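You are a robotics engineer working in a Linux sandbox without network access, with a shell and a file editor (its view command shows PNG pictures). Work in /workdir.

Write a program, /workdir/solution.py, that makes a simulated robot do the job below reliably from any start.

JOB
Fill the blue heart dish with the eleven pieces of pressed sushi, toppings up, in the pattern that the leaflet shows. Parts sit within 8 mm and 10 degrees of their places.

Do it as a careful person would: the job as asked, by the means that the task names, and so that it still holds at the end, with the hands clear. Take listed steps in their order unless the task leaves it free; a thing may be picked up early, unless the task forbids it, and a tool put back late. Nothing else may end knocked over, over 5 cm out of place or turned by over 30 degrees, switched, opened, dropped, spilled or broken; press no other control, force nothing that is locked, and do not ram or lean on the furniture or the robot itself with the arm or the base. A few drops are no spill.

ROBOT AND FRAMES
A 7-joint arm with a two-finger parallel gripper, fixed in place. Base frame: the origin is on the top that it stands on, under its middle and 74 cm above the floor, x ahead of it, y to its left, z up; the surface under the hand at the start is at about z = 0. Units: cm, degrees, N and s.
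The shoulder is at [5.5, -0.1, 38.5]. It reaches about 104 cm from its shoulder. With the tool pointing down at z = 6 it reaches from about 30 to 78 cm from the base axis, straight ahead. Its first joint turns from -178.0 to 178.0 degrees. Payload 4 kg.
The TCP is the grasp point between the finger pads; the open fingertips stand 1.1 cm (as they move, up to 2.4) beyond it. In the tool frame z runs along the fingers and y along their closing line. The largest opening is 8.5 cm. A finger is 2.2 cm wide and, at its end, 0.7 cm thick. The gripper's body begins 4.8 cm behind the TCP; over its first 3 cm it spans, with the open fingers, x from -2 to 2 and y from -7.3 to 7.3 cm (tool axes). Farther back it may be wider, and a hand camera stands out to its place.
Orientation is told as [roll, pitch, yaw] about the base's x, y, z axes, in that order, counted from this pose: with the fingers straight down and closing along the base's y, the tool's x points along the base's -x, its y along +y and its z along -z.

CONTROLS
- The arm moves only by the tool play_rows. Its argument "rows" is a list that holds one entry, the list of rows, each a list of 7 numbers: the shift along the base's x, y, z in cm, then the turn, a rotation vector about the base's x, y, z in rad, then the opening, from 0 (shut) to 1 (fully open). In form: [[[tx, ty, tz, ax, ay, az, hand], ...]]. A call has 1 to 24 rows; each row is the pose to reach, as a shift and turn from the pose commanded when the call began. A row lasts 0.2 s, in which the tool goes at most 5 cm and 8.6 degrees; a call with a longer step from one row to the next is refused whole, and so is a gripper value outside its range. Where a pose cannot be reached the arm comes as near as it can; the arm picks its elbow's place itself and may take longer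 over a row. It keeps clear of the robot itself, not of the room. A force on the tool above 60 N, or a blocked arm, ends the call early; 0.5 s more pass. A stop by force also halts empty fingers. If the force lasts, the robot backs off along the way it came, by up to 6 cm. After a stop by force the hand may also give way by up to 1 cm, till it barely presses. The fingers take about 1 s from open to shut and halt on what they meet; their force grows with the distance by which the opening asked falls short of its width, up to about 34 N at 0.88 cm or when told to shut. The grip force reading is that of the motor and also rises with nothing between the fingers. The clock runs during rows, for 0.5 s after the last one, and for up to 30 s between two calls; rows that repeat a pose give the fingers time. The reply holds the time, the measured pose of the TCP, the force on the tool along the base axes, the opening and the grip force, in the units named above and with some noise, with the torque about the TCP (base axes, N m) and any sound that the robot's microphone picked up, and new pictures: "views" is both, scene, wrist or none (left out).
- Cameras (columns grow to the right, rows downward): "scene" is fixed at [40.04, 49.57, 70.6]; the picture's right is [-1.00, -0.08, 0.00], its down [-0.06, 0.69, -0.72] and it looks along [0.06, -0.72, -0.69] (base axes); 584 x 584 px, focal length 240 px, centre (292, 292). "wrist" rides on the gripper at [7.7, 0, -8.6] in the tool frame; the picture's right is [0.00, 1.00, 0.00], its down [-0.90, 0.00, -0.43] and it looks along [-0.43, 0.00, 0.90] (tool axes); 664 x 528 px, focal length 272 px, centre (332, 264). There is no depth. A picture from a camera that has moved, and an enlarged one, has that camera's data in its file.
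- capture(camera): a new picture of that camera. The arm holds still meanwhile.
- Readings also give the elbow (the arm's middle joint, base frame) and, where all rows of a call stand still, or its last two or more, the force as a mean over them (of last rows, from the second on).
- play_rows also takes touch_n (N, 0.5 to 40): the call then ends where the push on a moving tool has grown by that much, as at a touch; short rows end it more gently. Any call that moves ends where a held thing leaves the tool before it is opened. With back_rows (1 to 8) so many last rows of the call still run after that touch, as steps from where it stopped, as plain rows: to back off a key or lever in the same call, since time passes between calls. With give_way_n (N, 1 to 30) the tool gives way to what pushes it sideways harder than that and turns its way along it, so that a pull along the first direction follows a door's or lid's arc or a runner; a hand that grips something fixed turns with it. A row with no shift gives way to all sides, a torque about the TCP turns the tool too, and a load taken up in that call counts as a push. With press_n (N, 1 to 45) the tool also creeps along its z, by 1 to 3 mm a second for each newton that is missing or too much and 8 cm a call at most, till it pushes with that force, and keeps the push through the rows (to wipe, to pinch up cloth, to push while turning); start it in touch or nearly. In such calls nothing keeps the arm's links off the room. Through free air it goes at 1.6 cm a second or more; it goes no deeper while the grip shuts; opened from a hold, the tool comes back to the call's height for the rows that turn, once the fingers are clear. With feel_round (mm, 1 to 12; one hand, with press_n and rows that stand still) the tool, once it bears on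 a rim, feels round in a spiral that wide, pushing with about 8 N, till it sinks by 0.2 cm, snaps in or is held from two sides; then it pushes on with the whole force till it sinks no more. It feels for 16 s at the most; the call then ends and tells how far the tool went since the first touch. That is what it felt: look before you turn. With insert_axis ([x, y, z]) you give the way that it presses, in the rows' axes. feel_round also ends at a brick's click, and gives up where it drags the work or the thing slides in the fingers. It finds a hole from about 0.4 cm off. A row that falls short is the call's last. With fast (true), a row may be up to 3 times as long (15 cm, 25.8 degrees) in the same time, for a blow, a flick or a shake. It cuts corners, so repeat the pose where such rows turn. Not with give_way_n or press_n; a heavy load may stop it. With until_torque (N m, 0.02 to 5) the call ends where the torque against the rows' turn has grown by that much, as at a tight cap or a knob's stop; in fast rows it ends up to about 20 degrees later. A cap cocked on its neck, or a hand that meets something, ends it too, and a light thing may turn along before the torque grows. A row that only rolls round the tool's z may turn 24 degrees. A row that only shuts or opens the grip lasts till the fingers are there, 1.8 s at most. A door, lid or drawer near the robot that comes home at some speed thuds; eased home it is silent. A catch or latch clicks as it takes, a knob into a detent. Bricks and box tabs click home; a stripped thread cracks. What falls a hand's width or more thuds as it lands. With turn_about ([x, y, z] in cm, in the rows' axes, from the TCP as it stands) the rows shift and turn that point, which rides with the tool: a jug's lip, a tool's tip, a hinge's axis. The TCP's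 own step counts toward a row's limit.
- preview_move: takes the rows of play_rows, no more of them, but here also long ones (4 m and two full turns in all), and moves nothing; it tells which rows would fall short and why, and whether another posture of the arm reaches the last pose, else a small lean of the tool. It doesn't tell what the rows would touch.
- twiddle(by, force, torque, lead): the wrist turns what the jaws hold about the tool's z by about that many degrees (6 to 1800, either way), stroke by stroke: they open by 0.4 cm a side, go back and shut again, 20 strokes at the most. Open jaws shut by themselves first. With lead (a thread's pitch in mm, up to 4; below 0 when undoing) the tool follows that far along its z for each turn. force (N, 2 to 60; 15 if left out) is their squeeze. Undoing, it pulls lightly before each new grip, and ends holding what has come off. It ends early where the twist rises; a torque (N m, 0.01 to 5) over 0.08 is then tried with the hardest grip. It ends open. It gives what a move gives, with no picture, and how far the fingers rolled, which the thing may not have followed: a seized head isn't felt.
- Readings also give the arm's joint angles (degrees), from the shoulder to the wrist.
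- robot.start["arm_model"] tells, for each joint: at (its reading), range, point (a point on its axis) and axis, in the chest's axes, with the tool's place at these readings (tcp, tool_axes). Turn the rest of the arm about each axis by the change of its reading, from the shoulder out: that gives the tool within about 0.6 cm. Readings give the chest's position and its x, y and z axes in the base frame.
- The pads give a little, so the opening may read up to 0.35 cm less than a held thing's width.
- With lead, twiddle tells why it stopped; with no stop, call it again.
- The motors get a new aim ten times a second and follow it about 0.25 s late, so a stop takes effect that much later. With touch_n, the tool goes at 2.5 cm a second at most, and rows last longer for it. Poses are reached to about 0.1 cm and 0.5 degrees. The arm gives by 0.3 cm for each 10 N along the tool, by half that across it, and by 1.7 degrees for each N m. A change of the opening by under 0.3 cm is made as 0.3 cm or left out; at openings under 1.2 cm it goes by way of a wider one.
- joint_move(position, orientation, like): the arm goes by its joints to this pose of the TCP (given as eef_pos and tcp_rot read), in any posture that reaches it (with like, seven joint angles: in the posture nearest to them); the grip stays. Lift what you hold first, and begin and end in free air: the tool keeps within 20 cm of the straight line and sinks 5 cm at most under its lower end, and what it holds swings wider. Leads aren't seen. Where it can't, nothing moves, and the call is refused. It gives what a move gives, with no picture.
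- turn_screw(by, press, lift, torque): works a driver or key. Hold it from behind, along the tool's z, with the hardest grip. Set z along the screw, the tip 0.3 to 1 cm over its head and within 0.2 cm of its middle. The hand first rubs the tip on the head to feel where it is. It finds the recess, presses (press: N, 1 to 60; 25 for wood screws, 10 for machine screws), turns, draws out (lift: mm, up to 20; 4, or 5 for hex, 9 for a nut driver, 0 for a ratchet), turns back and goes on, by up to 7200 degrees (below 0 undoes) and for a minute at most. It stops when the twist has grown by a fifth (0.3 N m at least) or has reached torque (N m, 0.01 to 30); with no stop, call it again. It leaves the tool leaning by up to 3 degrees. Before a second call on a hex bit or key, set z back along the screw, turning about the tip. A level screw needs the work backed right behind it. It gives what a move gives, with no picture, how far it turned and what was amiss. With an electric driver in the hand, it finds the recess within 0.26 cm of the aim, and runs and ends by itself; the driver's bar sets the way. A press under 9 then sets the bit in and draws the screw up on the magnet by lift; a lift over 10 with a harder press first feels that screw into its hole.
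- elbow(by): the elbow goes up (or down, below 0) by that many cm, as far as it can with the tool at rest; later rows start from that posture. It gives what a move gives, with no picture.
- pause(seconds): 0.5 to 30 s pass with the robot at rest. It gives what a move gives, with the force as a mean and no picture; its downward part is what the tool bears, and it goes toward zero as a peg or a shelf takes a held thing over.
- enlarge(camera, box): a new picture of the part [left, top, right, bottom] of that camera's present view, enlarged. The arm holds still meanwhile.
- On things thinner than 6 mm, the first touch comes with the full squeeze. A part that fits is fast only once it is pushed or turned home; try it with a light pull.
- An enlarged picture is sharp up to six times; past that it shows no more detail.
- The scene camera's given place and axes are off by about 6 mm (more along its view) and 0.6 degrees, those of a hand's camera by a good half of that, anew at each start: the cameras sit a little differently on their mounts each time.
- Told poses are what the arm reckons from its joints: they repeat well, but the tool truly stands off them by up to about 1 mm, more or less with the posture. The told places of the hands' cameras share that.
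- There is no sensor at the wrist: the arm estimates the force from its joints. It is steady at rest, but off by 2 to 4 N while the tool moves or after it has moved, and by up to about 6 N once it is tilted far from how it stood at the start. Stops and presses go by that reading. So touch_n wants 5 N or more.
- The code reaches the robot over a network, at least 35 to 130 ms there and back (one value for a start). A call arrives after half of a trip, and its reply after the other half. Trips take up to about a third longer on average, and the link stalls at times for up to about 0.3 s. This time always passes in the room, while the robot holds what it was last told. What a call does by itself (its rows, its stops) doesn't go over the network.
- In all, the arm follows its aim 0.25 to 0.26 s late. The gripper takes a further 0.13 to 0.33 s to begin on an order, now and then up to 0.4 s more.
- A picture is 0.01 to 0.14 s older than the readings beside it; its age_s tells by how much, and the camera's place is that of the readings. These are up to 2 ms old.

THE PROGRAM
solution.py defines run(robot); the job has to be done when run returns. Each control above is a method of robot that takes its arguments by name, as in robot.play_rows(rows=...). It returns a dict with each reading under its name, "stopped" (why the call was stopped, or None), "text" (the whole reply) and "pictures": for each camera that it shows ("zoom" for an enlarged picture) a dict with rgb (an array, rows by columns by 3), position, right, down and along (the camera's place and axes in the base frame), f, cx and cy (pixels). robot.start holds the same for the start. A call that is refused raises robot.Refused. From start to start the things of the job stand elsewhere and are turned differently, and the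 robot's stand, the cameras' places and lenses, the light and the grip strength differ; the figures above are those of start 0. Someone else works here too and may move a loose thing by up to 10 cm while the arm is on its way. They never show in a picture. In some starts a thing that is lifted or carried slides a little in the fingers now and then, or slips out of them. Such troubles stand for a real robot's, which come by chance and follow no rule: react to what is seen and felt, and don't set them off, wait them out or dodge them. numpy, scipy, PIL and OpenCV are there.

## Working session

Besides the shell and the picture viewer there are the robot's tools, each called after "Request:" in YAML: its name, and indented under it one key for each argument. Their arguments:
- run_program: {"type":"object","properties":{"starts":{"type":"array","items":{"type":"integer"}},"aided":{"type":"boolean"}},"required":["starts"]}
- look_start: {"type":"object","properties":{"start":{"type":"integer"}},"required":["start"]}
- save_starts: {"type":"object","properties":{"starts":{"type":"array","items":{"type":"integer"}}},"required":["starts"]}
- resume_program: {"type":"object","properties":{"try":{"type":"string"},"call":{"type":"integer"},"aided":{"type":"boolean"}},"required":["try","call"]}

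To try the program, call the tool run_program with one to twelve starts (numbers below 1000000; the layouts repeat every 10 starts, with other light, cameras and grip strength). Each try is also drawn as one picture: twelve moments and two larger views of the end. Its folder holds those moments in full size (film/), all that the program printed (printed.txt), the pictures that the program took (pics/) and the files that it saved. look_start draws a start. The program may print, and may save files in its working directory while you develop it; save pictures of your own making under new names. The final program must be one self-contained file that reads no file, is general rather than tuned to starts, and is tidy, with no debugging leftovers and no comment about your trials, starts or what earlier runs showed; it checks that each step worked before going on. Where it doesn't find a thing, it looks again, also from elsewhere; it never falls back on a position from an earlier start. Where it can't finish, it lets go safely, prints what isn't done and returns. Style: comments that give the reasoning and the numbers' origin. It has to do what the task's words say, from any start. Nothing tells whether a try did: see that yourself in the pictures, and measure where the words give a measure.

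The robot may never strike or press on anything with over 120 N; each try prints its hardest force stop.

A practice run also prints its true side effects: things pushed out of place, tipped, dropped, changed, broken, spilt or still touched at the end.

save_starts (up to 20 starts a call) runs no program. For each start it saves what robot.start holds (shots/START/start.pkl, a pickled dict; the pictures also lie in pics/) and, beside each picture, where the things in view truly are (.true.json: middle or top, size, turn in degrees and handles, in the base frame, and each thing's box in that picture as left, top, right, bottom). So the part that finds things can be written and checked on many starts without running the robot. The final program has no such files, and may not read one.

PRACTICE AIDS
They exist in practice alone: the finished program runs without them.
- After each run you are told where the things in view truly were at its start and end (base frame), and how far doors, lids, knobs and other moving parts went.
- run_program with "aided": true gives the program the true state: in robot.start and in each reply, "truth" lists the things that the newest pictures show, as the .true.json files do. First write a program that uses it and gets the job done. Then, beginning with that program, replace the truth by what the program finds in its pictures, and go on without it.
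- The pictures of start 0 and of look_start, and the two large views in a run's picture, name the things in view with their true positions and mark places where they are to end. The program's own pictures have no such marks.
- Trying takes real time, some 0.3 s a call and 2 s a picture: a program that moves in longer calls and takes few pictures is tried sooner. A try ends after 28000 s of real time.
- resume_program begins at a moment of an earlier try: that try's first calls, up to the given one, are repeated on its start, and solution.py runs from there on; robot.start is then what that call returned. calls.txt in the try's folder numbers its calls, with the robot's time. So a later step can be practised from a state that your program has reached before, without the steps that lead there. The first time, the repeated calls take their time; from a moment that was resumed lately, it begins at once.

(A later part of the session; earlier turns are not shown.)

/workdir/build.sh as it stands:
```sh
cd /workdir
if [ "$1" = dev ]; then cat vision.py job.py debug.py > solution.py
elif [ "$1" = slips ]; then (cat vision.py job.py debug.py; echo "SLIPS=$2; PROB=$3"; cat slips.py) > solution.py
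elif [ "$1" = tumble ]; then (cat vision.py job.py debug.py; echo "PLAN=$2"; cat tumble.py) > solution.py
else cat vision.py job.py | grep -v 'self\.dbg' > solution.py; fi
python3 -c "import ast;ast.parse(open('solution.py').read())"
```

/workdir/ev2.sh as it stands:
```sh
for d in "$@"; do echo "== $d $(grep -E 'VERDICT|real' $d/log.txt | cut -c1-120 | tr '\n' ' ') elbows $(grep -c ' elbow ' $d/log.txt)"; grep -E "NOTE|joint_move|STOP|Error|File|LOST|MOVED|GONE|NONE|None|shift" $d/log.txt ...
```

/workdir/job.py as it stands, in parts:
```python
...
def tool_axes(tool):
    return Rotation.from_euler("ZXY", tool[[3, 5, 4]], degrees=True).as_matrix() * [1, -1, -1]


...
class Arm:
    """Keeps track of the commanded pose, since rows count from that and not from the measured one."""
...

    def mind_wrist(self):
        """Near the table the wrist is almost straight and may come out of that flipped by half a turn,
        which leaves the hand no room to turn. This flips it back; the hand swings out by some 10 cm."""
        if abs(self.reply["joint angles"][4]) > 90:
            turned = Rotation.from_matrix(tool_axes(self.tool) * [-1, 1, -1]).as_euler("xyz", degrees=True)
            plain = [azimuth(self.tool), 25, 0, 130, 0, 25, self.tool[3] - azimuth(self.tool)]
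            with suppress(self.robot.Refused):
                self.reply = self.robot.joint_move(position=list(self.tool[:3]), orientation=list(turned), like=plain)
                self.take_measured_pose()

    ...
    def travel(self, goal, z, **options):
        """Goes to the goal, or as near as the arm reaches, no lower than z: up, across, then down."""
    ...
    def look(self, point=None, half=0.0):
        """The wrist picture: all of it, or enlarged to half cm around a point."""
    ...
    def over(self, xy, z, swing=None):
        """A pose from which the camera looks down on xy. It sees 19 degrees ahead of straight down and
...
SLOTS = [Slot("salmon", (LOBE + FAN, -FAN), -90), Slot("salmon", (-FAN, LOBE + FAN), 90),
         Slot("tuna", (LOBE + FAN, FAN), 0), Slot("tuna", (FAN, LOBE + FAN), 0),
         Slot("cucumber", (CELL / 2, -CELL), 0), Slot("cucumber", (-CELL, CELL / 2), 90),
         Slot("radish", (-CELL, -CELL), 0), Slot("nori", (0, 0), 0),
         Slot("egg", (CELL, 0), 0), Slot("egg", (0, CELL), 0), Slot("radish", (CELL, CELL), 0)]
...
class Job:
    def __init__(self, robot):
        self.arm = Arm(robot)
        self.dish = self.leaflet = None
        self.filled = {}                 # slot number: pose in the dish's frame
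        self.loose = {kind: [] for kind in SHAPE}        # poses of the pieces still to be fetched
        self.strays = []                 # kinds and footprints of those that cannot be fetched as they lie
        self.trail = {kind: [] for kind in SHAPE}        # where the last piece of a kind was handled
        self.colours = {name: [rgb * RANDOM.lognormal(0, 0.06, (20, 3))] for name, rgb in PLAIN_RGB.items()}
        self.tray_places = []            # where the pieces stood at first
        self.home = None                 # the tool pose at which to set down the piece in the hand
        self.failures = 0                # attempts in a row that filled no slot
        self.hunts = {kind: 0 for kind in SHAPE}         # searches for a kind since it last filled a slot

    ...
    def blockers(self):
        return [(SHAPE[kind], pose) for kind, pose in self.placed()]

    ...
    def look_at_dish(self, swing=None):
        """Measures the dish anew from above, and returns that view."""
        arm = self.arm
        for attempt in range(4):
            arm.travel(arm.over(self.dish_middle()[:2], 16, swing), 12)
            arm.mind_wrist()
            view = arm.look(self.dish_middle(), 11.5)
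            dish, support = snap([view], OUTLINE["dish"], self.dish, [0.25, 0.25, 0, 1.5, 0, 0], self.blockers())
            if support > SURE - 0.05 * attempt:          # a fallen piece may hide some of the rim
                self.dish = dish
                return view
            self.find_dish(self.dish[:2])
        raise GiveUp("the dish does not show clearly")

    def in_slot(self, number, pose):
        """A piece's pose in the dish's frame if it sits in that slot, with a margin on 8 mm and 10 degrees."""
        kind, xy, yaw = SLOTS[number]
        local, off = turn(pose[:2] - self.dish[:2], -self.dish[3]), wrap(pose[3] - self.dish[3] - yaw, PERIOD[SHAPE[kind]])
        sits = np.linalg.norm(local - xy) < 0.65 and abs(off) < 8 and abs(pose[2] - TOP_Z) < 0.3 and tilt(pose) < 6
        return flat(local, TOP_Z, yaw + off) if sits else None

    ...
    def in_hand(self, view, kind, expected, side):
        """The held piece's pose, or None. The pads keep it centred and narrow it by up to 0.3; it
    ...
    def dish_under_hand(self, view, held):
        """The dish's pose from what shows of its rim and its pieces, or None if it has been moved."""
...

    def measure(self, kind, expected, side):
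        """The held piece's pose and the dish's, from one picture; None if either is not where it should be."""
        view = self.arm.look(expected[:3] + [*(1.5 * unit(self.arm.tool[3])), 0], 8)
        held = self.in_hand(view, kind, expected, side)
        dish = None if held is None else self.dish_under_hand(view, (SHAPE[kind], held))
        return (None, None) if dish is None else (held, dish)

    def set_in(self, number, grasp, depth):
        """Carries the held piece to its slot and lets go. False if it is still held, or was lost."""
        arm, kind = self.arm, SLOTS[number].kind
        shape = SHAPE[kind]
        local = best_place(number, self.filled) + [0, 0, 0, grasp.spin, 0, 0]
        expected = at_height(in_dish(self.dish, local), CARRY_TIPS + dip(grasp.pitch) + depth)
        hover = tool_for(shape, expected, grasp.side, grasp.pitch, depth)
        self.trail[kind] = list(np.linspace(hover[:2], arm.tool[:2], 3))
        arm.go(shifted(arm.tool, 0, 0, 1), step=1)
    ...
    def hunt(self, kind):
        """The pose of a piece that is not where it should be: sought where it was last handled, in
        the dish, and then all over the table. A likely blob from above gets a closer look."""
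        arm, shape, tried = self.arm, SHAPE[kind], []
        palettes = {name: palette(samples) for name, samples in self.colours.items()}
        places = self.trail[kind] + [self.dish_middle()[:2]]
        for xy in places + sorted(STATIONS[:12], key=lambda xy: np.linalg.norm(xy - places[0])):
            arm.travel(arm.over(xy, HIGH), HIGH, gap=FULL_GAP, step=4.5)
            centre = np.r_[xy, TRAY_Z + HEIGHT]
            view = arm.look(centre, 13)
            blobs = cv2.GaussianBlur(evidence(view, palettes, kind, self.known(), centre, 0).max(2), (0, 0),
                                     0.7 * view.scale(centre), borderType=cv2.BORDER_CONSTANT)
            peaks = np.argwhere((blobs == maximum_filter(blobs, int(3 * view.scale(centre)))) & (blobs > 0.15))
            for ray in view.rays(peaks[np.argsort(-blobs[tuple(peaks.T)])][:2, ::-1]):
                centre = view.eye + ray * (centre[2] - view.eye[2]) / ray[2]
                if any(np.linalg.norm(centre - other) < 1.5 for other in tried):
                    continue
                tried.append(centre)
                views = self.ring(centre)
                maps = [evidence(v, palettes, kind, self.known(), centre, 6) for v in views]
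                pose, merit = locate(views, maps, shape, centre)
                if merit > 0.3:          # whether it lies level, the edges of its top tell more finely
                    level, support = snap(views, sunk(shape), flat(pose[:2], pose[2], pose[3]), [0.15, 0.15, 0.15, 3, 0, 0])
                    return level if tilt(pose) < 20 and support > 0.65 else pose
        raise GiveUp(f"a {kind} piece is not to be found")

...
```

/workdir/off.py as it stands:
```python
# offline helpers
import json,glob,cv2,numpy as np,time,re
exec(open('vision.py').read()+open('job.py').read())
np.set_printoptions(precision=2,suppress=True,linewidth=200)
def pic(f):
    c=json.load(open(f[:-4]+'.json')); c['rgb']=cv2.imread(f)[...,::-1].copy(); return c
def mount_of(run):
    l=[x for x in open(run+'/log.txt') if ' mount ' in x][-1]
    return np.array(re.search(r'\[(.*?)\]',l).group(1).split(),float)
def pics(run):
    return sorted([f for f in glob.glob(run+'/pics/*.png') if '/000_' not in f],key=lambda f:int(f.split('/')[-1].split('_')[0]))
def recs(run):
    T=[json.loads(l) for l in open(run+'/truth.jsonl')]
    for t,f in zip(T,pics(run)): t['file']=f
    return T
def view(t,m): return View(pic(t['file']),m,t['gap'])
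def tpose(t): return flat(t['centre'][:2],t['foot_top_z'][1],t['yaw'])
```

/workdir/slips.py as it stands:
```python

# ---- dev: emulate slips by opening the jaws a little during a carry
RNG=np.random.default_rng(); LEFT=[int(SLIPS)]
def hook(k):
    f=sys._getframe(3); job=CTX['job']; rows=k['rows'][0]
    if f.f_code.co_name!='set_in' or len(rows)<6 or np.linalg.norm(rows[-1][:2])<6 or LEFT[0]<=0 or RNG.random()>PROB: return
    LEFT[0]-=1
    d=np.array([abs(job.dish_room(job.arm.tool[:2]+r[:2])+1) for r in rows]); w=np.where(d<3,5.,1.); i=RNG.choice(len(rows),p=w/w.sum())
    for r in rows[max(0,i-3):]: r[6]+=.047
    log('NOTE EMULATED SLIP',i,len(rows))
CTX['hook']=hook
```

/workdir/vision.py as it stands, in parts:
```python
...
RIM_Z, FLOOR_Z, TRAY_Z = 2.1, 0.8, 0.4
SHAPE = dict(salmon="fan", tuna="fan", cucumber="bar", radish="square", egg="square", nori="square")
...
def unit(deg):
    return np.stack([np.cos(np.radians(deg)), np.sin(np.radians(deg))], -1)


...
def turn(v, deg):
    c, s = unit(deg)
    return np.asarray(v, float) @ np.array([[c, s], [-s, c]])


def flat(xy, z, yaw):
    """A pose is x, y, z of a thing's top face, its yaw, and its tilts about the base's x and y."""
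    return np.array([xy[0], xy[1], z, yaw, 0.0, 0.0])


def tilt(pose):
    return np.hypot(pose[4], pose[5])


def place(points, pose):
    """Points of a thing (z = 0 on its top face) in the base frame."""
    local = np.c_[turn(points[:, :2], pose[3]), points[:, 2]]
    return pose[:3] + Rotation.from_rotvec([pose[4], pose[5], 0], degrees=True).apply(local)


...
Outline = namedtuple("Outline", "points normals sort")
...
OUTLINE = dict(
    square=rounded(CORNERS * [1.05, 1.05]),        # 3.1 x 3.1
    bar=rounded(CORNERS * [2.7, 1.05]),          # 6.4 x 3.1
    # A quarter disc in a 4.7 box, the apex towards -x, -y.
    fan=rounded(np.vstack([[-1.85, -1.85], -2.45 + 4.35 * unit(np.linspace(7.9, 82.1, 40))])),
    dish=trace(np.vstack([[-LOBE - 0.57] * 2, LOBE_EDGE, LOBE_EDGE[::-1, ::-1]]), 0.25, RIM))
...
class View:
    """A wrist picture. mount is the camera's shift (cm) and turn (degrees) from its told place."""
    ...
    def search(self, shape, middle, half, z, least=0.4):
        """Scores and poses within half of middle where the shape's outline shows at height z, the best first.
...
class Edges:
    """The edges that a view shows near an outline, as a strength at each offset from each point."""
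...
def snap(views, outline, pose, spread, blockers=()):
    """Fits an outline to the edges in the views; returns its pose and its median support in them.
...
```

```bash
cd /workdir && cat > t20.py <<'E'
exec(open('off.py').read())
for d in ['runs/033_start3','runs/033_start10','runs/025_start110','runs/025_start111','runs/025_start113','runs/025_start116','runs/028_start120']:
    m=mount_of(d); R=recs(d); out=[]
    full=pic(sorted(glob.glob(d+'/pics/*wrist.png'))[0])
    for i,r in enumerate(R):
        if r['tag'] not in('set_in','measure'): continue
        low=R[i-1]['tag'] in('set_in','measure')
        T=r['truth']; D=[t for t in T if t['name']=='heart dish']
        if not D: continue
        dd=D[0]; dish=flat(np.array(dd['centre'][:2])-(7.68-4.95*2**.5)*unit(dd['yaw']+90),2.1,dd['yaw']+45)
        S=[t for t in T if t['name'].split()[0] in SHAPE]; H=[t for t in S if t['centre'][2]>2.15]
        if not H: continue
        J=Job.__new__(Job); J.dish=dish; J.filled={}; J.failures=0
        for k in range(11):
            for t in S:
                p=tpose(t)
                if t['name'].startswith(SLOTS[k].kind) and t['centre'][2]<2.1 and J.in_slot(k,p) is not None: J.filled[k]=J.in_slot(k,p)
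        if len(J.filled)>2: continue
        held=(SHAPE[H[0]['name'].split()[0]],tpose(H[0])); v=view(r,m)
        parts=[OUTLINE['dish']]
        for number, local in J.filled.items():
            points, normals, sort = OUTLINE[SHAPE[SLOTS[number].kind]]
            parts.append((place(points, local - [0, 0, RIM_Z, 0, 0, 0]), place(normals, local * [0, 0, 0, 1, 0, 0]), sort))
        W=Outline(*map(np.concatenate, zip(*parts)))
        n=len(Edges(v,W,dish,J.blockers()+[held]).points)
        p=pic(r['file']); p.update(rgb=full['rgb'],f=full['f'],cx=full['cx'],cy=full['cy'])
        n2=len(Edges(View(p,m,r['gap']),W,dish,J.blockers()+[held]).points)
        s=snap([v],W,dish,[.08,.08,0,.3,0,0],J.blockers()+[held])[1]
        out.append('%s%d:%d/%d %.2f'%('L' if low else 'h',len(J.filled),n,n2,s))
    print(d,' | '.join(out))
E
python3 t20.py
```

```text
runs/033_start3 h0:40/84 0.77 | L0:11/41 0.13 | h0:39/82 0.77 | L0:10/41 0.11 | h0:40/83 0.75 | L0:9/39 0.00 | h1:82/153 0.79 | L1:30/108 0.61 | h2:99/243 0.87 | L2:83/205 0.81
runs/033_start10 h0:59/93 0.36 | L0:18/69 0.19 | h0:59/93 0.64 | L0:18/69 0.21 | h0:56/91 0.63 | L0:17/69 0.21 | h1:66/150 0.61 | L1:13/82 0.17 | h1:67/149 0.49 | L1:16/103 0.10 | h1:68/150 0.41 | L1:17/106 0.08 | h2:122/257 0.88 | L2:102/228 0.84
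runs/025_start110 h0:47/87 0.89 | L0:6/40 0.00 | h1:70/141 0.76 | L1:11/111 0.21 | h2:107/264 0.88 | L2:30/207 0.62
runs/025_start111 
runs/025_start113 h0:41/78 0.83 | L0:4/46 0.00 | h1:81/151 0.84 | L1:15/105 0.30 | h2:100/245 0.88 | L2:19/189 0.36
runs/025_start116 h0:39/78 0.59 | L0:4/45 0.00 | h1:86/154 0.81 | L1:13/103 0.26 | h2:102/240 0.83 | L2:23/196 0.31
runs/028_start120 h0:48/81 0.71 | L0:5/58 0.00 | h1:77/137 0.79 | L1:6/119 0.00 | h2:127/277 0.93 | L2:17/226 0.39
```

```bash
cd /workdir && python3 - <<'E'
s=open('job.py').read()
old=s[s.index('    def measure(self, kind, expected, side):'):s.index('    def set_in(self')]
new='''    def measure(self, kind, expected, side):
        """The held piece's pose and the dish's; None if either is not where it should be."""
        held = self.in_hand(self.arm.look(expected[:3], 5), kind, expected, side)
        dish = None if held is None else self.dish_under_hand(self.arm.look(), (SHAPE[kind], held))
        return (None, None) if dish is None else (held, dish)

'''
s=s.replace(old,new)
s=s.replace("return level if tilt(pose) < 20 and support > 0.65 else pose","return level if tilt(pose) < 20 and support > 0.58 else pose")
open('job.py','w').write(s)
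E
grep -n "half\|look(" job_v2.py | sed -n 1,30p; bash build.sh dev; grep -E "dish_under|in_hand" runs/033_start10/log.txt | head -20
```

```text
85:            if np.linalg.norm(spin - before) > np.pi:    # past half a turn the vector would flip
133:    def look(self, point=None, half=0.0):
134:        """The wrist picture: all of it, or enlarged to half cm around a point."""
140:        radius = np.minimum(lens["f"] * half / max(q[2], 1) * size / size[1], size / 2)
163:FAN = LOBE / 2 - 0.025           # a fan's middle from the lobe's: half its box and a 0.1 joint
320:            yield arm.look()
343:                views.append(arm.look(middle, 12))
380:            view = arm.look(self.dish_middle(), 11.5)
470:    def spot(self, view, kind, near, half):
473:        starts = [pose for _, pose in view.search(shape, near[:2], half, near[2], least=0.56)]
475:            if view.coloured_like(kind, start, burnt=half < 3) and not self.is_taken(start[:2], 1):
493:            before, pose = pose, self.spot(arm.look(), kind, pose, 10.5)
499:            view = arm.look(pose[:3], 5)
565:        view = arm.look(expected[:3] + [*(1.5 * unit(hover[3])), 0], 8)
579:        lowered = self.in_hand(arm.look(expected[:3], 5), kind, expected, grasp.side)
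607:            aslant = self.arm.look(self.slot_pose(number)[:3], 5)
626:            views.append(arm.look(centre, 8))
638:            view = arm.look(centre, 13)
 76.0 #40 in_hand  [-0.05  0.03  0.41  0.16 -0.7 ] q [0.79 0.8  0.77] err [-0.34  0.13  0.06 -0.98] tilt 1
 76.0 #40 dish_under_hand  [-0.02  0.03  0.05] q0.69
 78.9 #43 in_hand  [ 0.03 -0.04 -0.07 -0.28 -0.59] q [0.82 0.84 0.8 ] err [-0.32  0.06  0.02 -0.37] tilt 1
 78.9 #43 dish_under_hand MOVED [-0.03  0.   -0.03] q0.27
188.5 #109 in_hand  [-0.05  0.03  0.45 -0.33 -0.47] q [0.82 0.83 0.79] err [-0.24  0.15  0.07 -0.51] tilt 0
188.5 #109 dish_under_hand  [-0.01  0.02  0.07] q0.71
191.4 #112 in_hand  [ 0.01 -0.01 -0.02 -0.44 -0.29] q [0.82 0.84 0.81] err [-0.32  0.1   0.08 -0.54] tilt 0
191.4 #112 dish_under_hand MOVED [-0.01  0.   -0.01] q0.28
314.5 #186 in_hand  [ 0.02 -0.03  0.38 -0.19 -0.3 ] q [0.82 0.82 0.77] err [-0.31  0.08  0.11 -0.36] tilt 0
314.5 #186 dish_under_hand  [-0.   -0.    0.04] q0.66
317.4 #189 in_hand  [ 0.01 -0.01  0.01 -0.19 -0.28] q [0.81 0.83 0.79] err [-0.3   0.09  0.05 -0.32] tilt 0
317.4 #189 dish_under_hand  [-0.03  0.01 -0.02] q0.29
337.4 #207 in_hand  [-0.09  0.08  0.31  0.58 -1.07] q [0.57 0.6  0.69] err [ 0.03 -0.08  0.44 -1.6 ] tilt 0
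337.4 #207 dish_under_hand  [-0.03 -0.01  0.03] q0.79
340.4 #210 in_hand  [ 0.06 -0.01 -0.14  2.93  1.84] q [0.6  0.69 0.74] err [ 0.08 -0.04  0.02 -1.22] tilt 6
340.4 #210 dish_under_hand MOVED [-0.05 -0.02 -0.  ] q0.24
402.1 #246 in_hand  [ 0.    0.    0.22  0.16 -0.87] q [0.76 0.77 0.71] err [-0.22  0.11  0.04 -0.01] tilt 1
402.1 #246 dish_under_hand  [-0.04 -0.01 -0.01] q0.80
405.8 #249 in_hand  [-0.    0.05 -0.04  0.3  -0.83] q [0.77 0.78 0.75] err [-0.24  0.03  0.13  0.13] tilt 1
405.8 #249 dish_under_hand MOVED [-0.03 -0.02 -0.01] q0.22
```

Request:
run_program:
  starts: [10,3,122,125]
  aided: true

```text
start 10: the program ran to its end; ended at 327 s after 282 calls; force stops 0; side effects: none; picture: runs/034_start10/film.png
truly, at the start (base frame, cm): heart dish middle [31.1, -9.9, 1.1], turned -120.0 degrees; salmon sushi fan middle [51.5, -3.2, 1.6], turned -125.0 degrees; salmon sushi fan middle [7.8, -23.4, 1.6], turned -58.0 degrees; tuna sushi fan middle [10.5, -42.2, 1.6], turned -138.0 degrees; tuna sushi fan middle [47.8, 15.4, 1.6], turned -40.0 degrees; cucumber sushi bar middle [46.0, 3.5, 1.6], turned -131.0 degrees; cucumber sushi bar middle [1.1, -31.6, 1.6], turned -52.0 degrees; radish sushi square middle [58.8, 4.4, 1.6], turned -127.0 degrees; radish sushi square middle [18.2, -35.2, 1.6], turned -144.0 degrees; egg sushi square middle [40.1, 8.4, 1.6], turned -145.0 degrees; egg sushi square middle [12.5, -29.7, 1.6], turned -126.0 degrees; nori sushi square middle [53.5, 10.2, 1.6], turned -132.0 degrees; brown sushi tray middle [9.0, -32.6, 0.7], turned -138.0 degrees; sushi heart leaflet middle [47.1, -32.4, 13.3], turned -136.0 degrees
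truly, at the end (base frame, cm): heart dish middle [31.0, -9.9, 1.1], turned -120.0 degrees; salmon sushi fan middle [30.1, -17.5, 2.0], turned -165.0 degrees; salmon sushi fan middle [37.1, -5.3, 2.0], turned 16.0 degrees; tuna sushi fan middle [34.9, -16.0, 2.0], turned -75.0 degrees; tuna sushi fan middle [38.4, -10.0, 2.0], turned -71.0 degrees; cucumber sushi bar middle [31.2, -5.8, 2.0], turned -165.0 degrees; cucumber sushi bar middle [27.7, -12.1, 2.0], turned -75.0 degrees; radish sushi square middle [34.7, -11.8, 2.0], turned -75.0 degrees; radish sushi square middle [26.4, -7.2, 2.0], turned -76.0 degrees; egg sushi square middle [33.6, -8.6, 2.0], turned -165.0 degrees; egg sushi square middle [31.3, -12.8, 2.0], turned -76.0 degrees; nori sushi square middle [30.5, -9.5, 2.0], turned -164.0 degrees; sushi heart leaflet middle [47.1, -32.4, 13.3], turned -136.0 degrees; brown sushi tray middle [9.0, -32.6, 0.7], turned -138.0 degrees; steel sushi tray middle [49.4, 6.4, 0.7], turned -135.0 degrees
All eleven pieces are in place.

start 3: the program ran to its end; ended at 435 s after 348 calls; force stops 0; side effects: none; picture: runs/034_start3/film.png
truly, at the start (base frame, cm): heart dish middle [34.4, -5.0, 1.1], turned -141.0 degrees; salmon sushi fan middle [55.7, 4.5, 1.6], turned -130.0 degrees; salmon sushi fan middle [14.3, -16.1, 1.6], turned -54.0 degrees; tuna sushi fan middle [18.2, -34.7, 1.6], turned -134.0 degrees; tuna sushi fan middle [53.7, 23.3, 1.6], turned -45.0 degrees; cucumber sushi bar middle [50.8, 11.6, 1.6], turned -136.0 degrees; cucumber sushi bar middle [8.1, -24.7, 1.6], turned -48.0 degrees; radish sushi square middle [63.6, 11.5, 1.6], turned -132.0 degrees; radish sushi square middle [25.4, -27.3,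 1.6], turned -140.0 degrees; egg sushi square middle [45.4, 17.0, 1.6], turned -150.0 degrees; egg sushi square middle [19.4, -22.1, 1.6], turned -122.0 degrees; nori sushi square middle [58.8, 17.7, 1.6], turned -137.0 degrees; sushi heart leaflet middle [58.6, -20.4, 13.3], turned -136.0 degrees; brown sushi tray middle [16.1, -25.2, 0.7], turned -134.0 degrees
truly, at the end (base frame, cm): heart dish middle [34.4, -5.0, 1.1], turned -141.0 degrees; salmon sushi fan middle [30.7, -11.7, 2.0], turned 175.0 degrees; salmon sushi fan middle [41.7, -2.8, 2.0], turned -7.0 degrees; tuna sushi fan middle [35.7, -12.2, 2.0], turned -96.0 degrees; tuna sushi fan middle [41.2, -7.7, 2.0], turned -96.0 degrees; cucumber sushi bar middle [30.4, -5.9, 2.0], turned 84.0 degrees; cucumber sushi bar middle [36.0, -1.2, 2.0], turned -6.0 degrees; radish sushi square middle [31.1, -0.8, 2.0], turned 174.0 degrees; radish sushi square middle [36.9, -8.1, 2.0], turned -95.0 degrees; egg sushi square middle [33.6, -7.8, 2.0], turned 173.0 degrees; egg sushi square middle [37.4, -4.7, 2.0], turned -97.0 degrees; nori sushi square middle [34.0, -4.4, 2.0], turned 174.0 degrees; brown sushi tray middle [16.1, -25.2, 0.7], turned -134.0 degrees; sushi heart leaflet middle [58.6, -20.4, 13.3], turned -136.0 degrees; steel sushi tray middle [54.5, 14.3, 0.7], turned -140.0 degrees
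All eleven pieces are in place.

start 122: the program ran to its end; ended at 324 s after 279 calls; force stops 0; side effects: none; picture: runs/034_start122/film.png
truly, at the start (base frame, cm): heart dish middle [33.8, -6.7, 1.1], turned -128.0 degrees; salmon sushi fan middle [58.1, 4.0, 1.6], turned -123.0 degrees; salmon sushi fan middle [16.6, -15.1, 1.6], turned -57.0 degrees; tuna sushi fan middle [19.4, -34.0, 1.6], turned -137.0 degrees; tuna sushi fan middle [53.7, 22.4, 1.6], turned -38.0 degrees; cucumber sushi bar middle [52.4, 10.4, 1.6], turned -129.0 degrees; cucumber sushi bar middle [9.9, -23.4, 1.6], turned -51.0 degrees; radish sushi square middle [65.1, 11.9, 1.6], turned -125.0 degrees; radish sushi square middle [27.0, -26.9, 1.6], turned -143.0 degrees; egg sushi square middle [46.3, 15.1, 1.6], turned -143.0 degrees; egg sushi square middle [21.3, -21.5, 1.6], turned -125.0 degrees; nori sushi square middle [59.5, 17.4, 1.6], turned -130.0 degrees; sushi heart leaflet middle [57.6, -21.4, 13.3], turned -134.0 degrees; steel sushi tray middle [55.7, 13.5, 0.7], turned -133.0 degrees
truly, at the end (base frame, cm): heart dish middle [33.8, -6.7, 1.1], turned -128.0 degrees; salmon sushi fan middle [31.9, -14.1, 2.0], turned -172.0 degrees; salmon sushi fan middle [40.3, -2.8, 2.0], turned 7.0 degrees; tuna sushi fan middle [40.9, -7.9, 2.0], turned -83.0 degrees; tuna sushi fan middle [36.8, -13.4, 2.0], turned -82.0 degrees; cucumber sushi bar middle [34.7, -2.7, 2.0], turned -173.0 degrees; cucumber sushi bar middle [30.2, -8.4, 2.0], turned -83.0 degrees; radish sushi square middle [29.6, -3.4, 2.0], turned -172.0 degrees; radish sushi square middle [36.9, -9.1, 2.0], turned -83.0 degrees; egg sushi square middle [33.7, -9.6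, 2.0], turned -173.0 degrees; egg sushi square middle [36.6, -5.9, 2.0], turned -83.0 degrees; nori sushi square middle [33.4, -6.2, 2.0], turned -173.0 degrees; brown sushi tray middle [17.8, -24.3, 0.7], turned -137.0 degrees; sushi heart leaflet middle [57.6, -21.4, 13.3], turned -134.0 degrees; steel sushi tray middle [55.7, 13.5, 0.7], turned -133.0 degrees
All eleven pieces are in place.

start 125: the program ran to its end; ended at 335 s after 295 calls; force stops 0; side effects: none; picture: runs/034_start125/film.png
truly, at the start (base frame, cm): heart dish middle [35.1, -8.5, 1.1], turned -131.0 degrees; salmon sushi fan middle [56.3, 4.2, 1.6], turned -128.0 degrees; salmon sushi fan middle [16.2, -15.7, 1.6], turned -55.0 degrees; tuna sushi fan middle [19.6, -34.4, 1.6], turned -135.0 degrees; tuna sushi fan middle [53.6, 22.9, 1.6], turned -43.0 degrees; cucumber sushi bar middle [51.2, 11.1, 1.6], turned -134.0 degrees; cucumber sushi bar middle [9.8, -24.2, 1.6], turned -49.0 degrees; radish sushi square middle [64.0, 11.4, 1.6], turned -130.0 degrees; radish sushi square middle [27.0, -27.1, 1.6], turned -141.0 degrees; egg sushi square middle [45.5, 16.4, 1.6], turned -148.0 degrees; egg sushi square middle [21.1, -21.9, 1.6], turned -123.0 degrees; nori sushi square middle [59.0, 17.4, 1.6], turned -135.0 degrees; sushi heart leaflet middle [55.1, -22.5, 13.3], turned -135.0 degrees; steel sushi tray middle [54.8, 13.9, 0.7], turned -138.0 degrees
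truly, at the end (base frame, cm): heart dish middle [35.1, -8.5, 1.1], turned -131.0 degrees; salmon sushi fan middle [32.7, -15.9, 2.0], turned -174.0 degrees; salmon sushi fan middle [41.8, -5.1, 2.0], turned 4.0 degrees; tuna sushi fan middle [42.2, -10.2, 2.0], turned -86.0 degrees; tuna sushi fan middle [37.6, -15.3, 2.0], turned -86.0 degrees; cucumber sushi bar middle [36.0, -4.6, 2.0], turned -176.0 degrees; cucumber sushi bar middle [31.4, -10.1, 2.0], turned -86.0 degrees; radish sushi square middle [38.3, -11.1, 2.0], turned -176.0 degrees; radish sushi square middle [30.9, -5.1, 2.0], turned -86.0 degrees; egg sushi square middle [34.8, -11.4, 2.0], turned -175.0 degrees; egg sushi square middle [37.9, -7.8, 2.0], turned -86.0 degrees; nori sushi square middle [34.7, -8.1, 2.0], turned -176.0 degrees; brown sushi tray middle [17.7, -24.8, 0.7], turned -135.0 degrees; sushi heart leaflet middle [55.1, -22.5, 13.3], turned -135.0 degrees; steel sushi tray middle [54.8, 13.9, 0.7], turned -138.0 degrees
All eleven pieces are in place.
```

```bash
cd /workdir && bash ev2.sh runs/034_*; for d in runs/034_*; do echo $d; echo " dish: $(grep dish_under $d/log.txt | sed -E 's/.*q0\.//' | tr '\n' ' ')"; echo " hand: $(grep in_hand $d/log.txt | python3 -c "
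import sys,re
print(' '.join('%d'%(100*max(map(float,re.search(r'q \[(.*?)\]',l).group(1).split()))) for l in sys.stdin))")"; done
```

```text
== runs/034_start10 326.7 #282 VERDICT ok 2.1/0 1.8/1 2.2/0 2.1/4 1.0/0 1.5/0 0.4/-1 1.1/1 0.6/-1 1.1/0 2.6/0 326.7 #282 real 596 s [ 97.  58.  62. 144.  67.  59. 122.]  elbows 1
116.2 #81 STOP  1: the held thing left the tool; the commanded pose is [10.37, -41.2, 3.55] 4.44 0.1
== runs/034_start122 323.8 #279 VERDICT ok 2.4/1 1.5/0 2.1/1 0.9/0 0.8/0 2.3/0 0.2/1 1.6/0 0.5/0 0.6/0 0.7/0 323.8 #279 real 580 s [ 81.  65.  57. 144.  42.  60.  90.]  elbows 0
 85.9 #55 STOP  1: the held thing left the tool; the commanded pose is [15.54, -15.6, 3.53] 4.4 0.0
== runs/034_start125 335.2 #295 VERDICT ok 3.0/2 0.1/0 0.6/0 2.3/0 1.7/0 0.5/0 2.0/0 1.2/0 0.6/1 0.3/0 1.9/0 335.2 #295 real 606 s [ 88.  64.  51. 143.  45.  58. 119.]  elbows 0
 77.8 #54 STOP  1: the held thing left the tool; the commanded pose is [52.94, 22.75, 4.31] 4.45 0.4
110.9 #90 close_in 1 None
129.5 #102 locate [ 16.48 -14.52 2.7 ] merit 0.85 tilt 2 salmon [16.2, -15.7, 1.6] err [ 0.07 -0.09 -0.16] tilt 0
== runs/034_start3 435.1 #348 VERDICT ok 1.4/1 1.1/-1 1.3/0 1.3/0 1.8/0 1.7/0 0.8/0 0.8/0 0.5/-1 1.9/-1 0.1/1 435.1 #348 real 896 s [176.  70. 174. 145. 125.  69. 119.]  elbows 22
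 79.3 #52 STOP  1: the held thing left the tool; the commanded pose is [13.55, -16.35, 3.41] 4.44 0.0
129.4 #102 STOP  1: the held thing left the tool; the commanded pose is [52.82, 23.2, 3.93] 4.4 0.6
183.9 #153 in_hand LOST [ 0.01 0. -0.85 -0.18 -0.31] q [0.65 0.49 0.52] 
185.1 #155 fill failure 1 last q0.90
200.2 #167 locate [45.44 9.94 2.7 ] merit -0.48 tilt 88 egg su [45.4, 17.0, 1.6] err [ 0.07 -2.77 3.59] tilt 0
230.3 #181 locate [ 10.35 -21.79 2.7 ] merit 0.91 tilt 0 cucumb [10.5, -24.0, 1.6] err [ 0.06 -0.05 -0.1 ] tilt 0
348.4 #267 spot egg 2 NONE []
runs/034_start10
 dish: 81 73 79 62 85 75 89 87 80 74 79 74 82 71 88 81 77 73 84 74 78 76 
 hand: 86 88 85 87 92 90 89 92 89 84 92 92 89 89 91 91 93 94 92 95 89 90
runs/034_start122
 dish: 83 72 72 65 88 84 84 78 83 81 80 74 84 75 80 79 77 74 77 69 73 69 
 hand: 86 87 82 81 94 93 88 91 88 84 90 83 86 90 88 88 93 94 95 94 89 90
runs/034_start125
 dish: 83 79 85 86 91 92 79 69 79 70 83 78 80 71 84 78 67 69 81 73 72 66 
 hand: 86 85 95 92 89 89 78 77 88 78 82 81 82 85 84 82 87 92 92 93 88 89
runs/034_start3
 dish: 76 56 78 73 88 87 86 84 85 79 87 81 88 77 87 82 81 75 84 78 77 73 
 hand: 86 88 79 82 93 92 91 91 91 86 65 92 88 87 87 92 90 93 93 95 95 88 90
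```

```bash
cd /workdir && sed -n '/^1[5-9][0-9]\./,$p' runs/034_start3/log.txt | cut -c1-190 | head -90
```

```text
152.0 #125 pick True [50.82 11.5   3.42 43.96  0.    0.  ] gap 3.00 -> 3.04 1.3 N
157.3 #128 in_hand  [ 0.08  0.08  0.05 -0.48 -0.13] q [0.91 0.8  0.76] err [ 0.13 -0.06  0.   -0.58] tilt 0
157.3 #129 dish_under_hand  [ 0.05 -0.    0.11] q0.85
160.6 #132 in_hand  [-0.03 -0.01  0.04  0.04 -0.24] q [0.86 0.84 0.71] err [ 0.11 -0.06  0.07  0.05] tilt 0
160.6 #133 dish_under_hand  [0.08 0.03 0.11] q0.79
165.4 #138 inspect q 87 90 87 92 93 86 NEW 4 [ 0.05  0.01 -0.02] err [ 0.09 -0.05 -0.   -0.1 ] tilt 0
165.4 #138 fill  last q0.87
171.0 #143 spot cucumber d [-0.06  0.03 -0.  ] q0.94 err [ 0.08 -0.06  0.09 -0.1 ] tilt 0
171.0 #143 close_in 5 [  8.18 -24.76   2.79 131.9 ] [  0.34 180.     0.     1.6  180.  ]
176.8 #148 pick True [  8.18 -24.76   3.55 -48.1    0.     0.  ] gap 3.00 -> 3.08 1.3 N
183.9 #153 in_hand LOST [ 0.01  0.   -0.85 -0.18 -0.31] q [0.65 0.49 0.52] 
185.1 #155 fill NOTE failure 1 last q0.90
200.2 #167 NOTE locate [45.44  9.94  2.7 ] merit -0.48 tilt 88 egg su [45.4, 17.0, 1.6] err [ 0.07 -2.77  3.59] tilt 0
222.7 #175   elbow [  3.  29. 114. 128. -29.  68.  47.] -> [ 34.   7. 124. 127.  -7.  57.  15.]
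227.6 #178   elbow [ 18.  31. 115. 128. -30.  69. -57.] -> [ 42.  10. 118. 128. -10.  58. -86.]
230.3 #181 NOTE locate [ 10.35 -21.79   2.7 ] merit 0.91 tilt 0 cucumb [10.5, -24.0, 1.6] err [ 0.06 -0.05 -0.1 ] tilt 0
230.3 #181 hunt NOTE cucumber [ 10.58 -24.05   2.8  -43.82   0.     0.  ] tilt 0 ['0.84']
248.3 #185   elbow [ 61. -37. 129. 142.  66.  32. -33.] -> [ 85. -27. 165. 141.  31.  16.   6.]
255.1 #188   elbow [ 59. -64. 120. 144.  96.  52. -61.] -> [ 87. -43. 167. 144. 113.  11. -75.]
255.1 #189 spot cucumber d [ 0.02  0.01 -0.01] q0.92 err [ 0.09 -0.01  0.09  0.27] tilt 0
255.1 #189 close_in 5 [ 10.59 -24.01   2.79 -43.73] [1.02 0.   2.   1.6  0.  ]
261.0 #194 pick True [ 10.63 -24.05   3.55 -43.73   2.     0.  ] gap 3.00 -> 3.04 0.5 N
268.2 #197   elbow [145. -49. 141. 133.  78.  30. -77.] -> [163. -42. 166. 133.  50.  12. -49.]
268.2 #198 in_hand  [-0.04 -0.04 -0.27 -0.74 -0.77] q [0.92 0.89 0.77] err [ 0.06 -0.04  0.11  0.13] tilt 1
268.2 #199 dish_under_hand  [-0.01  0.02 -0.01] q0.87
272.3 #202 in_hand  [ 0.04  0.05 -0.18  0.49  0.72] q [0.88 0.8  0.66] err [ 0.15 -0.04  0.06  0.35] tilt 0
272.3 #203 dish_under_hand  [-0.03  0.   -0.02] q0.81
277.1 #208 inspect q 91 90 91 93 92 89 88 NEW 5 [-0.05 -0.01  0.37] err [ 0.12 -0.04 -0.    0.23] tilt 0
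277.1 #208 fill  last q0.88
285.9 #211   elbow [164. -65. 124.  75.  54.  69.   5.] -> [175. -55. 151.  74.  28.  57.  20.]
287.1 #214 spot radish d [-0.05 -0.03 -0.01] q0.88 err [ 0.03 -0.1   0.03 -0.03] tilt 0
287.1 #214 close_in 6 [63.63 11.4   2.73 47.97] [ 0.03  0.    0.    1.15 90.  ]
292.9 #219 pick True [63.63 11.4   3.95 47.97  0.    0.  ] gap 3.00 -> 3.08 0.7 N
298.0 #222 in_hand  [ 0.05  0.02 -0.04  0.02  0.06] q [0.87 0.76 0.73] err [ 0.    0.03 -0.04 -0.12] tilt 0
298.0 #223 dish_under_hand  [-0.02 -0.01  0.01] q0.88
300.8 #226 in_hand  [ 0.03 -0.   -0.12  0.04  0.09] q [0.87 0.83 0.74] err [-0.04  0.   -0.02 -0.09] tilt 0
300.8 #227 dish_under_hand  [-0.02 -0.03  0.05] q0.77
305.3 #230   elbow [ 148.  -48.  145.  145.  105.   26. -106.] -> [ 160.  -43.  162.  144.  116.   13. -116.]
307.8 #233 inspect q 90 89 90 92 93 89 86 88 NEW 6 [0.   0.1  0.13] err [ 0.04  0.02 -0.   -0.  ] tilt 0
307.8 #233 fill  last q0.90
314.0 #236   elbow [169. -61. 125.  83.  53.  64. -11.] -> [175. -55. 141.  82.  39.  56.  -2.]
316.1 #239   elbow [176. -62. 141.  84.  46.  51.  -7.] -> [176. -62. 141.  84.  46.  51.  -7.]
316.1 #240 spot nori d [-0.05 -0.02  0.02] q0.95 err [ 0.02 -0.14 -0.05 -0.32] tilt 0
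316.1 #240 close_in 7 [58.82 17.56  2.65 42.68] [ 0.    0.    0.    1.15 90.  ]
322.0 #245 pick True [58.82 17.56  3.86 42.68  0.    0.  ] gap 3.00 -> 3.04 1.3 N
328.0 #248   elbow [141. -48. 144. 139.  91.  26. -84.] -> [155. -42. 164. 138.  87.  10. -80.]
328.0 #249 in_hand  [ 0.01  0.06  0.19 -0.04  0.62] q [0.92 0.87 0.69] err [-0.09  0.03 -0.11 -0.18] tilt 0
328.0 #250 dish_under_hand  [-0.01 -0.01  0.06] q0.87
330.8 #253 in_hand  [ 0.02 -0.01 -0.05 -0.08  0.7 ] q [0.9  0.86 0.71] err [-0.09 -0.05 -0.14 -0.16] tilt 0
330.8 #254 dish_under_hand  [-0.02  0.   -0.01] q0.82
337.4 #259   elbow [127. -32. 131. 142.  58.  28. -55.] -> [149. -24. 163. 141.  25.  17. -17.]
337.4 #260 inspect q 89 89 91 91 92 89 86 90 85 NEW 7 [0.03 0.1  0.06] err [ 0.09 -0.07 -0.   -0.07] tilt 0
337.4 #260 fill  last q0.87
345.5 #263   elbow [170. -46. 134. 110.  47.  45. -34.] -> [172. -45. 138. 110.  44.  43. -31.]
348.4 #266   elbow [172. -56. 137. 111.  61.  40. -45.] -> [174. -54. 140. 111.  59.  38. -42.]
348.4 #267 spot egg 2 NONE []
351.9 #270   elbow [168. -49. 128. 110.  53.  48. -39.] -> [174. -44. 139. 110.  42.  42. -29.]
351.9 #271 spot egg d [ 8.91 -0.7   0.06] q0.95 err [ 0.02 -0.    0.07  0.2 ] tilt 0
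355.4 #274   elbow [170. -53. 134.  93.  45.  54. -17.] -> [174. -50. 143.  93.  37.  50. -11.]
357.6 #277   elbow [172. -60. 139.  94.  51.  47. -21.] -> [173. -59. 141.  94.  49.  46. -20.]
357.6 #278 spot egg d [-0.    0.05  0.02] q0.94 err [0.04 0.05 0.11 0.36] tilt 0
357.6 #278 close_in 8 [54.34 16.35  2.81 35.36] [ 0.    0.    0.    1.15 90.  ]
363.5 #283 pick True [54.34 16.35  4.03 35.36  0.    0.  ] gap 3.00 -> 3.04 0.9 N
369.0 #286   elbow [137. -46. 149. 138.  90.  21. -75.] -> [146. -43. 162. 138.  86.  12. -71.]
369.0 #287 in_hand  [-0.05  0.05  0.03  0.03  0.14] q [0.93 0.9  0.8 ] err [-0.   -0.04  0.03 -0.11] tilt 0
369.0 #288 dish_under_hand  [-0.03  0.03  0.07] q0.81
371.9 #291 in_hand  [ 0.09 -0.   -0.09 -0.08 -0.07] q [0.93 0.93 0.81] err [ 0.    0.02  0.06 -0.14] tilt 0
371.9 #292 dish_under_hand  [-0.01  0.03  0.06] q0.75
378.3 #297   elbow [124. -34. 128. 142.  60.  30. -49.] -> [140. -26. 153. 141.  37.  19. -22.]
378.3 #298 inspect q 88 90 92 93 92 93 88 91 85 86 NEW 8 [-0.02  0.01 -0.87] err [ 0.04  0.02 -0.    0.01] tilt 0
378.3 #298 fill  last q0.92
388.5 #303   elbow [ 78. -61. 122. 144.  96.  48. -66.] -> [107. -42. 168. 142. 113.   9. -81.]
388.5 #304 spot egg d [0.04 0.01 0.01] q0.93 err [ 0.12 -0.07  0.14  0.56] tilt 0
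388.5 #304 close_in 9 [ 19.52 -22.17   2.84  58.56] [  0.01 270.     0.     1.15 180.  ]
394.4 #309 pick True [ 19.52 -22.17   4.05 -31.44   0.     0.  ] gap 3.00 -> 3.08 1.1 N
401.3 #312   elbow [135. -53. 134. 133.  83.  35. -75.] -> [158. -42. 168. 132.  50.  10. -43.]
401.3 #313 in_hand  [-0.03 -0.04  0.02 -0.1   0.03] q [0.95 0.94 0.78] err [ 0.04 -0.01  0.02 -0.23] tilt 0
401.3 #314 dish_under_hand  [-0.01  0.02 -0.07] q0.84
404.8 #317 in_hand  [-0.01  0.06 -0.09 -0.08  0.01] q [0.95 0.94 0.82] err [ 0.07 -0.    0.05 -0.29] tilt 0
404.8 #318 dish_under_hand  [-0.02  0.01 -0.08] q0.78
409.4 #323 inspect q 90 91 91 93 93 92 87 91 89 87 86 NEW 9 [-0.04  0.06 -0.51] err [ 0.07 -0.05 -0.    0.36] tilt 0
409.4 #323 fill  last q0.88
414.4 #328 spot radish d [-0.02  0.03  0.05] q0.91 err [0.06 0.06 0.05 0.77] tilt 0
414.4 #328 close_in 10 [ 25.46 -27.24   2.75  40.77] [  0.   270.     0.     1.15 180.  ]
420.2 #333 pick True [ 25.46 -27.24   3.96 -49.23   0.     0.  ] gap 3.00 -> 3.12 0.3 N
423.8 #336 in_hand  [ 0.04  0.06  0.03 -0.09  0.15] q [0.88 0.81 0.77] err [-0.03  0.01 -0.07 -0.23] tilt 0
423.8 #337 dish_under_hand  [-0.03  0.03  0.04] q0.77
426.6 #340 in_hand  [ 0.02 -0.02  0.12 -0.33 -0.13] q [0.9  0.83 0.77] err [ 0.01 -0.04  0.08 -0.42] tilt 0
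426.6 #341 dish_under_hand  [-0.04  0.04  0.  ] q0.73
433.6 #346   elbow [126. -32. 132. 142.  58.  28. -48.] -> [150. -24. 166. 141.  20.  16.  -5.]
```

View /workdir/runs/034_start3/film.png

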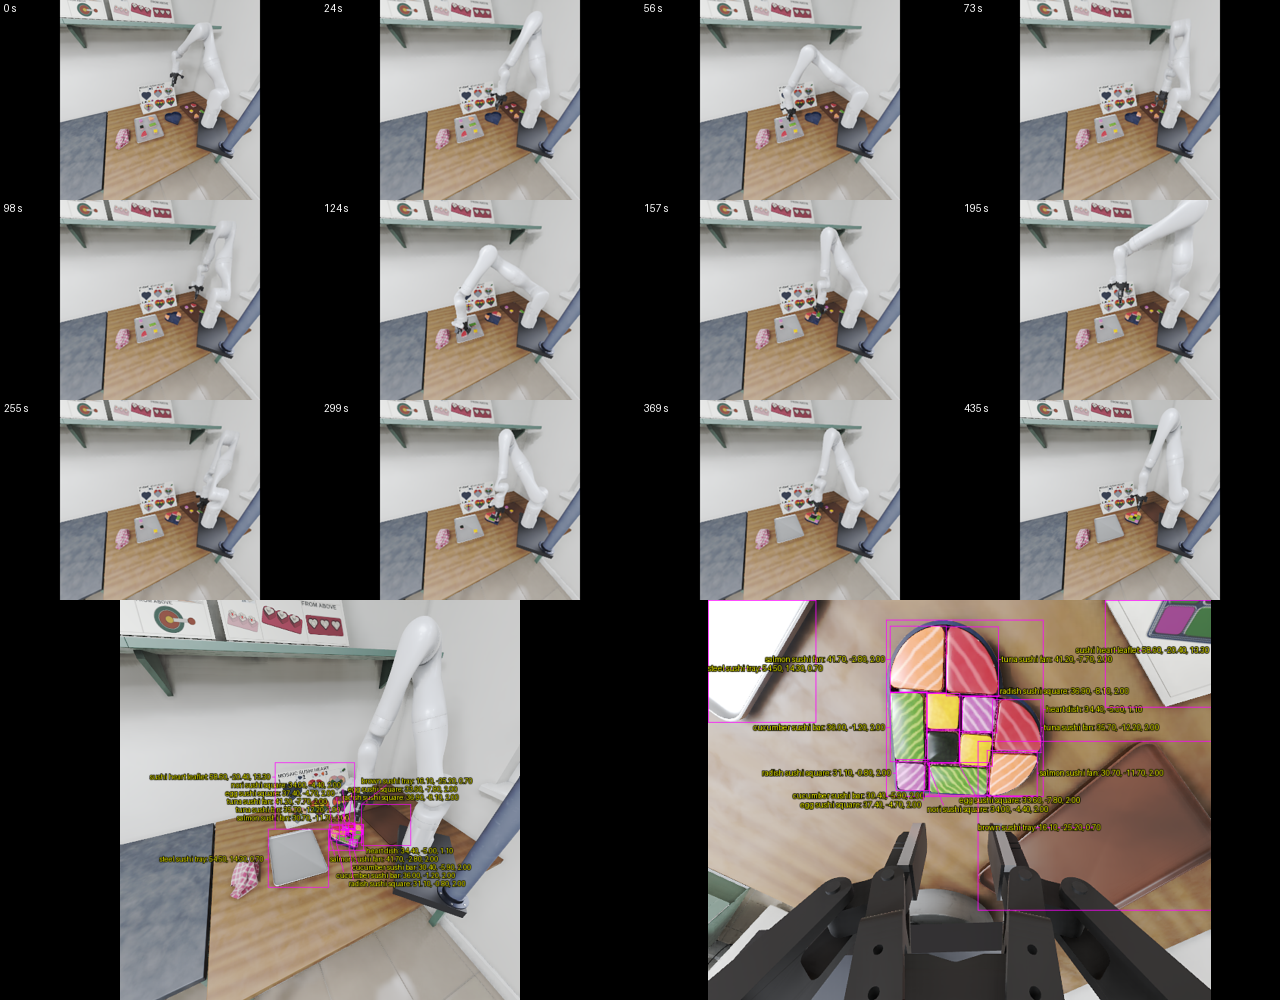

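```bash
cd /workdir && python3 - <<'E'
s=open('job.py').read()
old=s[s.index('    def mind_wrist(self):'):s.index('            turned = Rotation.from_matrix(tool_axes(self.tool) * [-1, 1, -1])')]
new='''    def mind_posture(self):
        """Where the shoulder or the wrist is almost straight, it may come out of that flipped by half a turn,
        which leaves the joints no room to turn. This flips it back; the hand swings out by some 10 cm."""
        if max(abs(self.reply["joint angles"][k]) for k in (2, 4)) > 90:
'''
s=s.replace(old,new).replace('arm.mind_wrist()','arm.mind_posture()')
s=s.replace('''            self.strays = []
            self.look_at_dish()
''','''            self.strays = []
        self.look_at_dish()
''')
open('job.py','w').write(s)
E
cat vision.py job.py | grep -v 'self\.dbg' > solution.py; cat >> solution.py <<'E'

def run(robot):
    arm=Arm(robot); print(arm.tool, robot.start['joint angles'])
    arm.gap=4
    arm.travel(arm.over(np.array([34.4,-5.]),16),12); print(arm.reply['joint angles'],arm.reply['t'])
    arm.mind_posture(); print(arm.reply['joint angles'],arm.reply['t'],arm.reply['text'][:300])
E
sed -n '205,212p;228,234p' runs/034_start3/calls.txt | cut -c1-150
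```

```text
205 275.6 s play_rows
206 275.7 s enlarge
207 277.1 s play_rows
208 277.2 s enlarge
209 281.5 s preview_move
210 284.1 s play_rows
211 285.9 s elbow
212 286.0 s capture
228 302.9 s play_rows
229 303.8 s play_rows
230 305.3 s elbow
231 305.4 s enlarge
232 307.8 s play_rows
233 307.9 s enlarge
234 310.1 s preview_move
```

Request:
resume_program:
  try: "034_start3"
  call: 207

```text
start 3: the program ran to its end; ended at 285 s after 2 calls; force stops 0; side effects: none; picture: runs/035_start3/film.png
truly, at the start (base frame, cm): heart dish middle [34.4, -5.0, 1.1], turned -141.0 degrees; salmon sushi fan middle [55.7, 4.5, 1.6], turned -130.0 degrees; salmon sushi fan middle [14.3, -16.1, 1.6], turned -54.0 degrees; tuna sushi fan middle [18.2, -34.7, 1.6], turned -134.0 degrees; tuna sushi fan middle [53.7, 23.3, 1.6], turned -45.0 degrees; cucumber sushi bar middle [50.8, 11.6, 1.6], turned -136.0 degrees; cucumber sushi bar middle [8.1, -24.7, 1.6], turned -48.0 degrees; radish sushi square middle [63.6, 11.5, 1.6], turned -132.0 degrees; radish sushi square middle [25.4, -27.3, 1.6], turned -140.0 degrees; egg sushi square middle [45.4, 17.0, 1.6], turned -150.0 degrees; egg sushi square middle [19.4, -22.1, 1.6], turned -122.0 degrees; nori sushi square middle [58.8, 17.7, 1.6], turned -137.0 degrees; sushi heart leaflet middle [58.6, -20.4, 13.3], turned -136.0 degrees; brown sushi tray middle [16.1, -25.2, 0.7], turned -134.0 degrees
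truly, at the end (base frame, cm): heart dish middle [34.4, -5.0, 1.1], turned -141.0 degrees; salmon sushi fan middle [30.7, -11.7, 2.0], turned 175.0 degrees; salmon sushi fan middle [41.7, -2.8, 2.0], turned -7.0 degrees; tuna sushi fan middle [35.7, -12.2, 2.0], turned -96.0 degrees; tuna sushi fan middle [41.2, -7.7, 2.0], turned -96.0 degrees; cucumber sushi bar middle [30.4, -5.9, 2.0], turned 84.0 degrees; cucumber sushi bar middle [36.0, -1.2, 2.0], turned -6.0 degrees; radish sushi square middle [63.6, 11.5, 1.6], turned -132.0 degrees; radish sushi square middle [25.4, -27.3, 1.6], turned -140.0 degrees; egg sushi square middle [45.4, 17.0, 1.6], turned -150.0 degrees; egg sushi square middle [19.4, -22.1, 1.6], turned -122.0 degrees; nori sushi square middle [58.8, 17.7, 1.6], turned -137.0 degrees; brown sushi tray middle [16.1, -25.2, 0.7], turned -134.0 degrees; sushi heart leaflet middle [58.6, -20.4, 13.3], turned -136.0 degrees; steel sushi tray middle [54.5, 14.3, 0.7], turned -140.0 degrees
[ 3.09000000e+01 -4.98000000e+00  1.60300000e+01 -1.50000000e+01
 -2.00000000e-01  1.27222187e-14] [132.4, -29.1, 138.6, 141.8, 52.1, 24.0, -54.5]
[134.7, -29.0, 138.5, 142.3, 52.4, 24.3, -55.9] 277.9
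[-12.8, 23.1, -4.3, 141.4, 6.5, 15.8, -11.3] 285.2 t: 285.2
eef_pos: [30.46, -3.97, 16.01]
tcp_rot: [0.1, -0.1, 166.1]
wrist_force: [-2.4, -0.2, 0.1]
torque: [0.04, -0.26, -0.15]
finger_gap: 3.84
grasp_force: 0.1
joint angles: [-12.8, 23.1, -4.3, 141.4, 6.5, 15.8, -11.3]
elbow: [21.91, -4.2, 77.2]
chest position: [0.01, -0.01, 38.48]
chest axes: [[1
```

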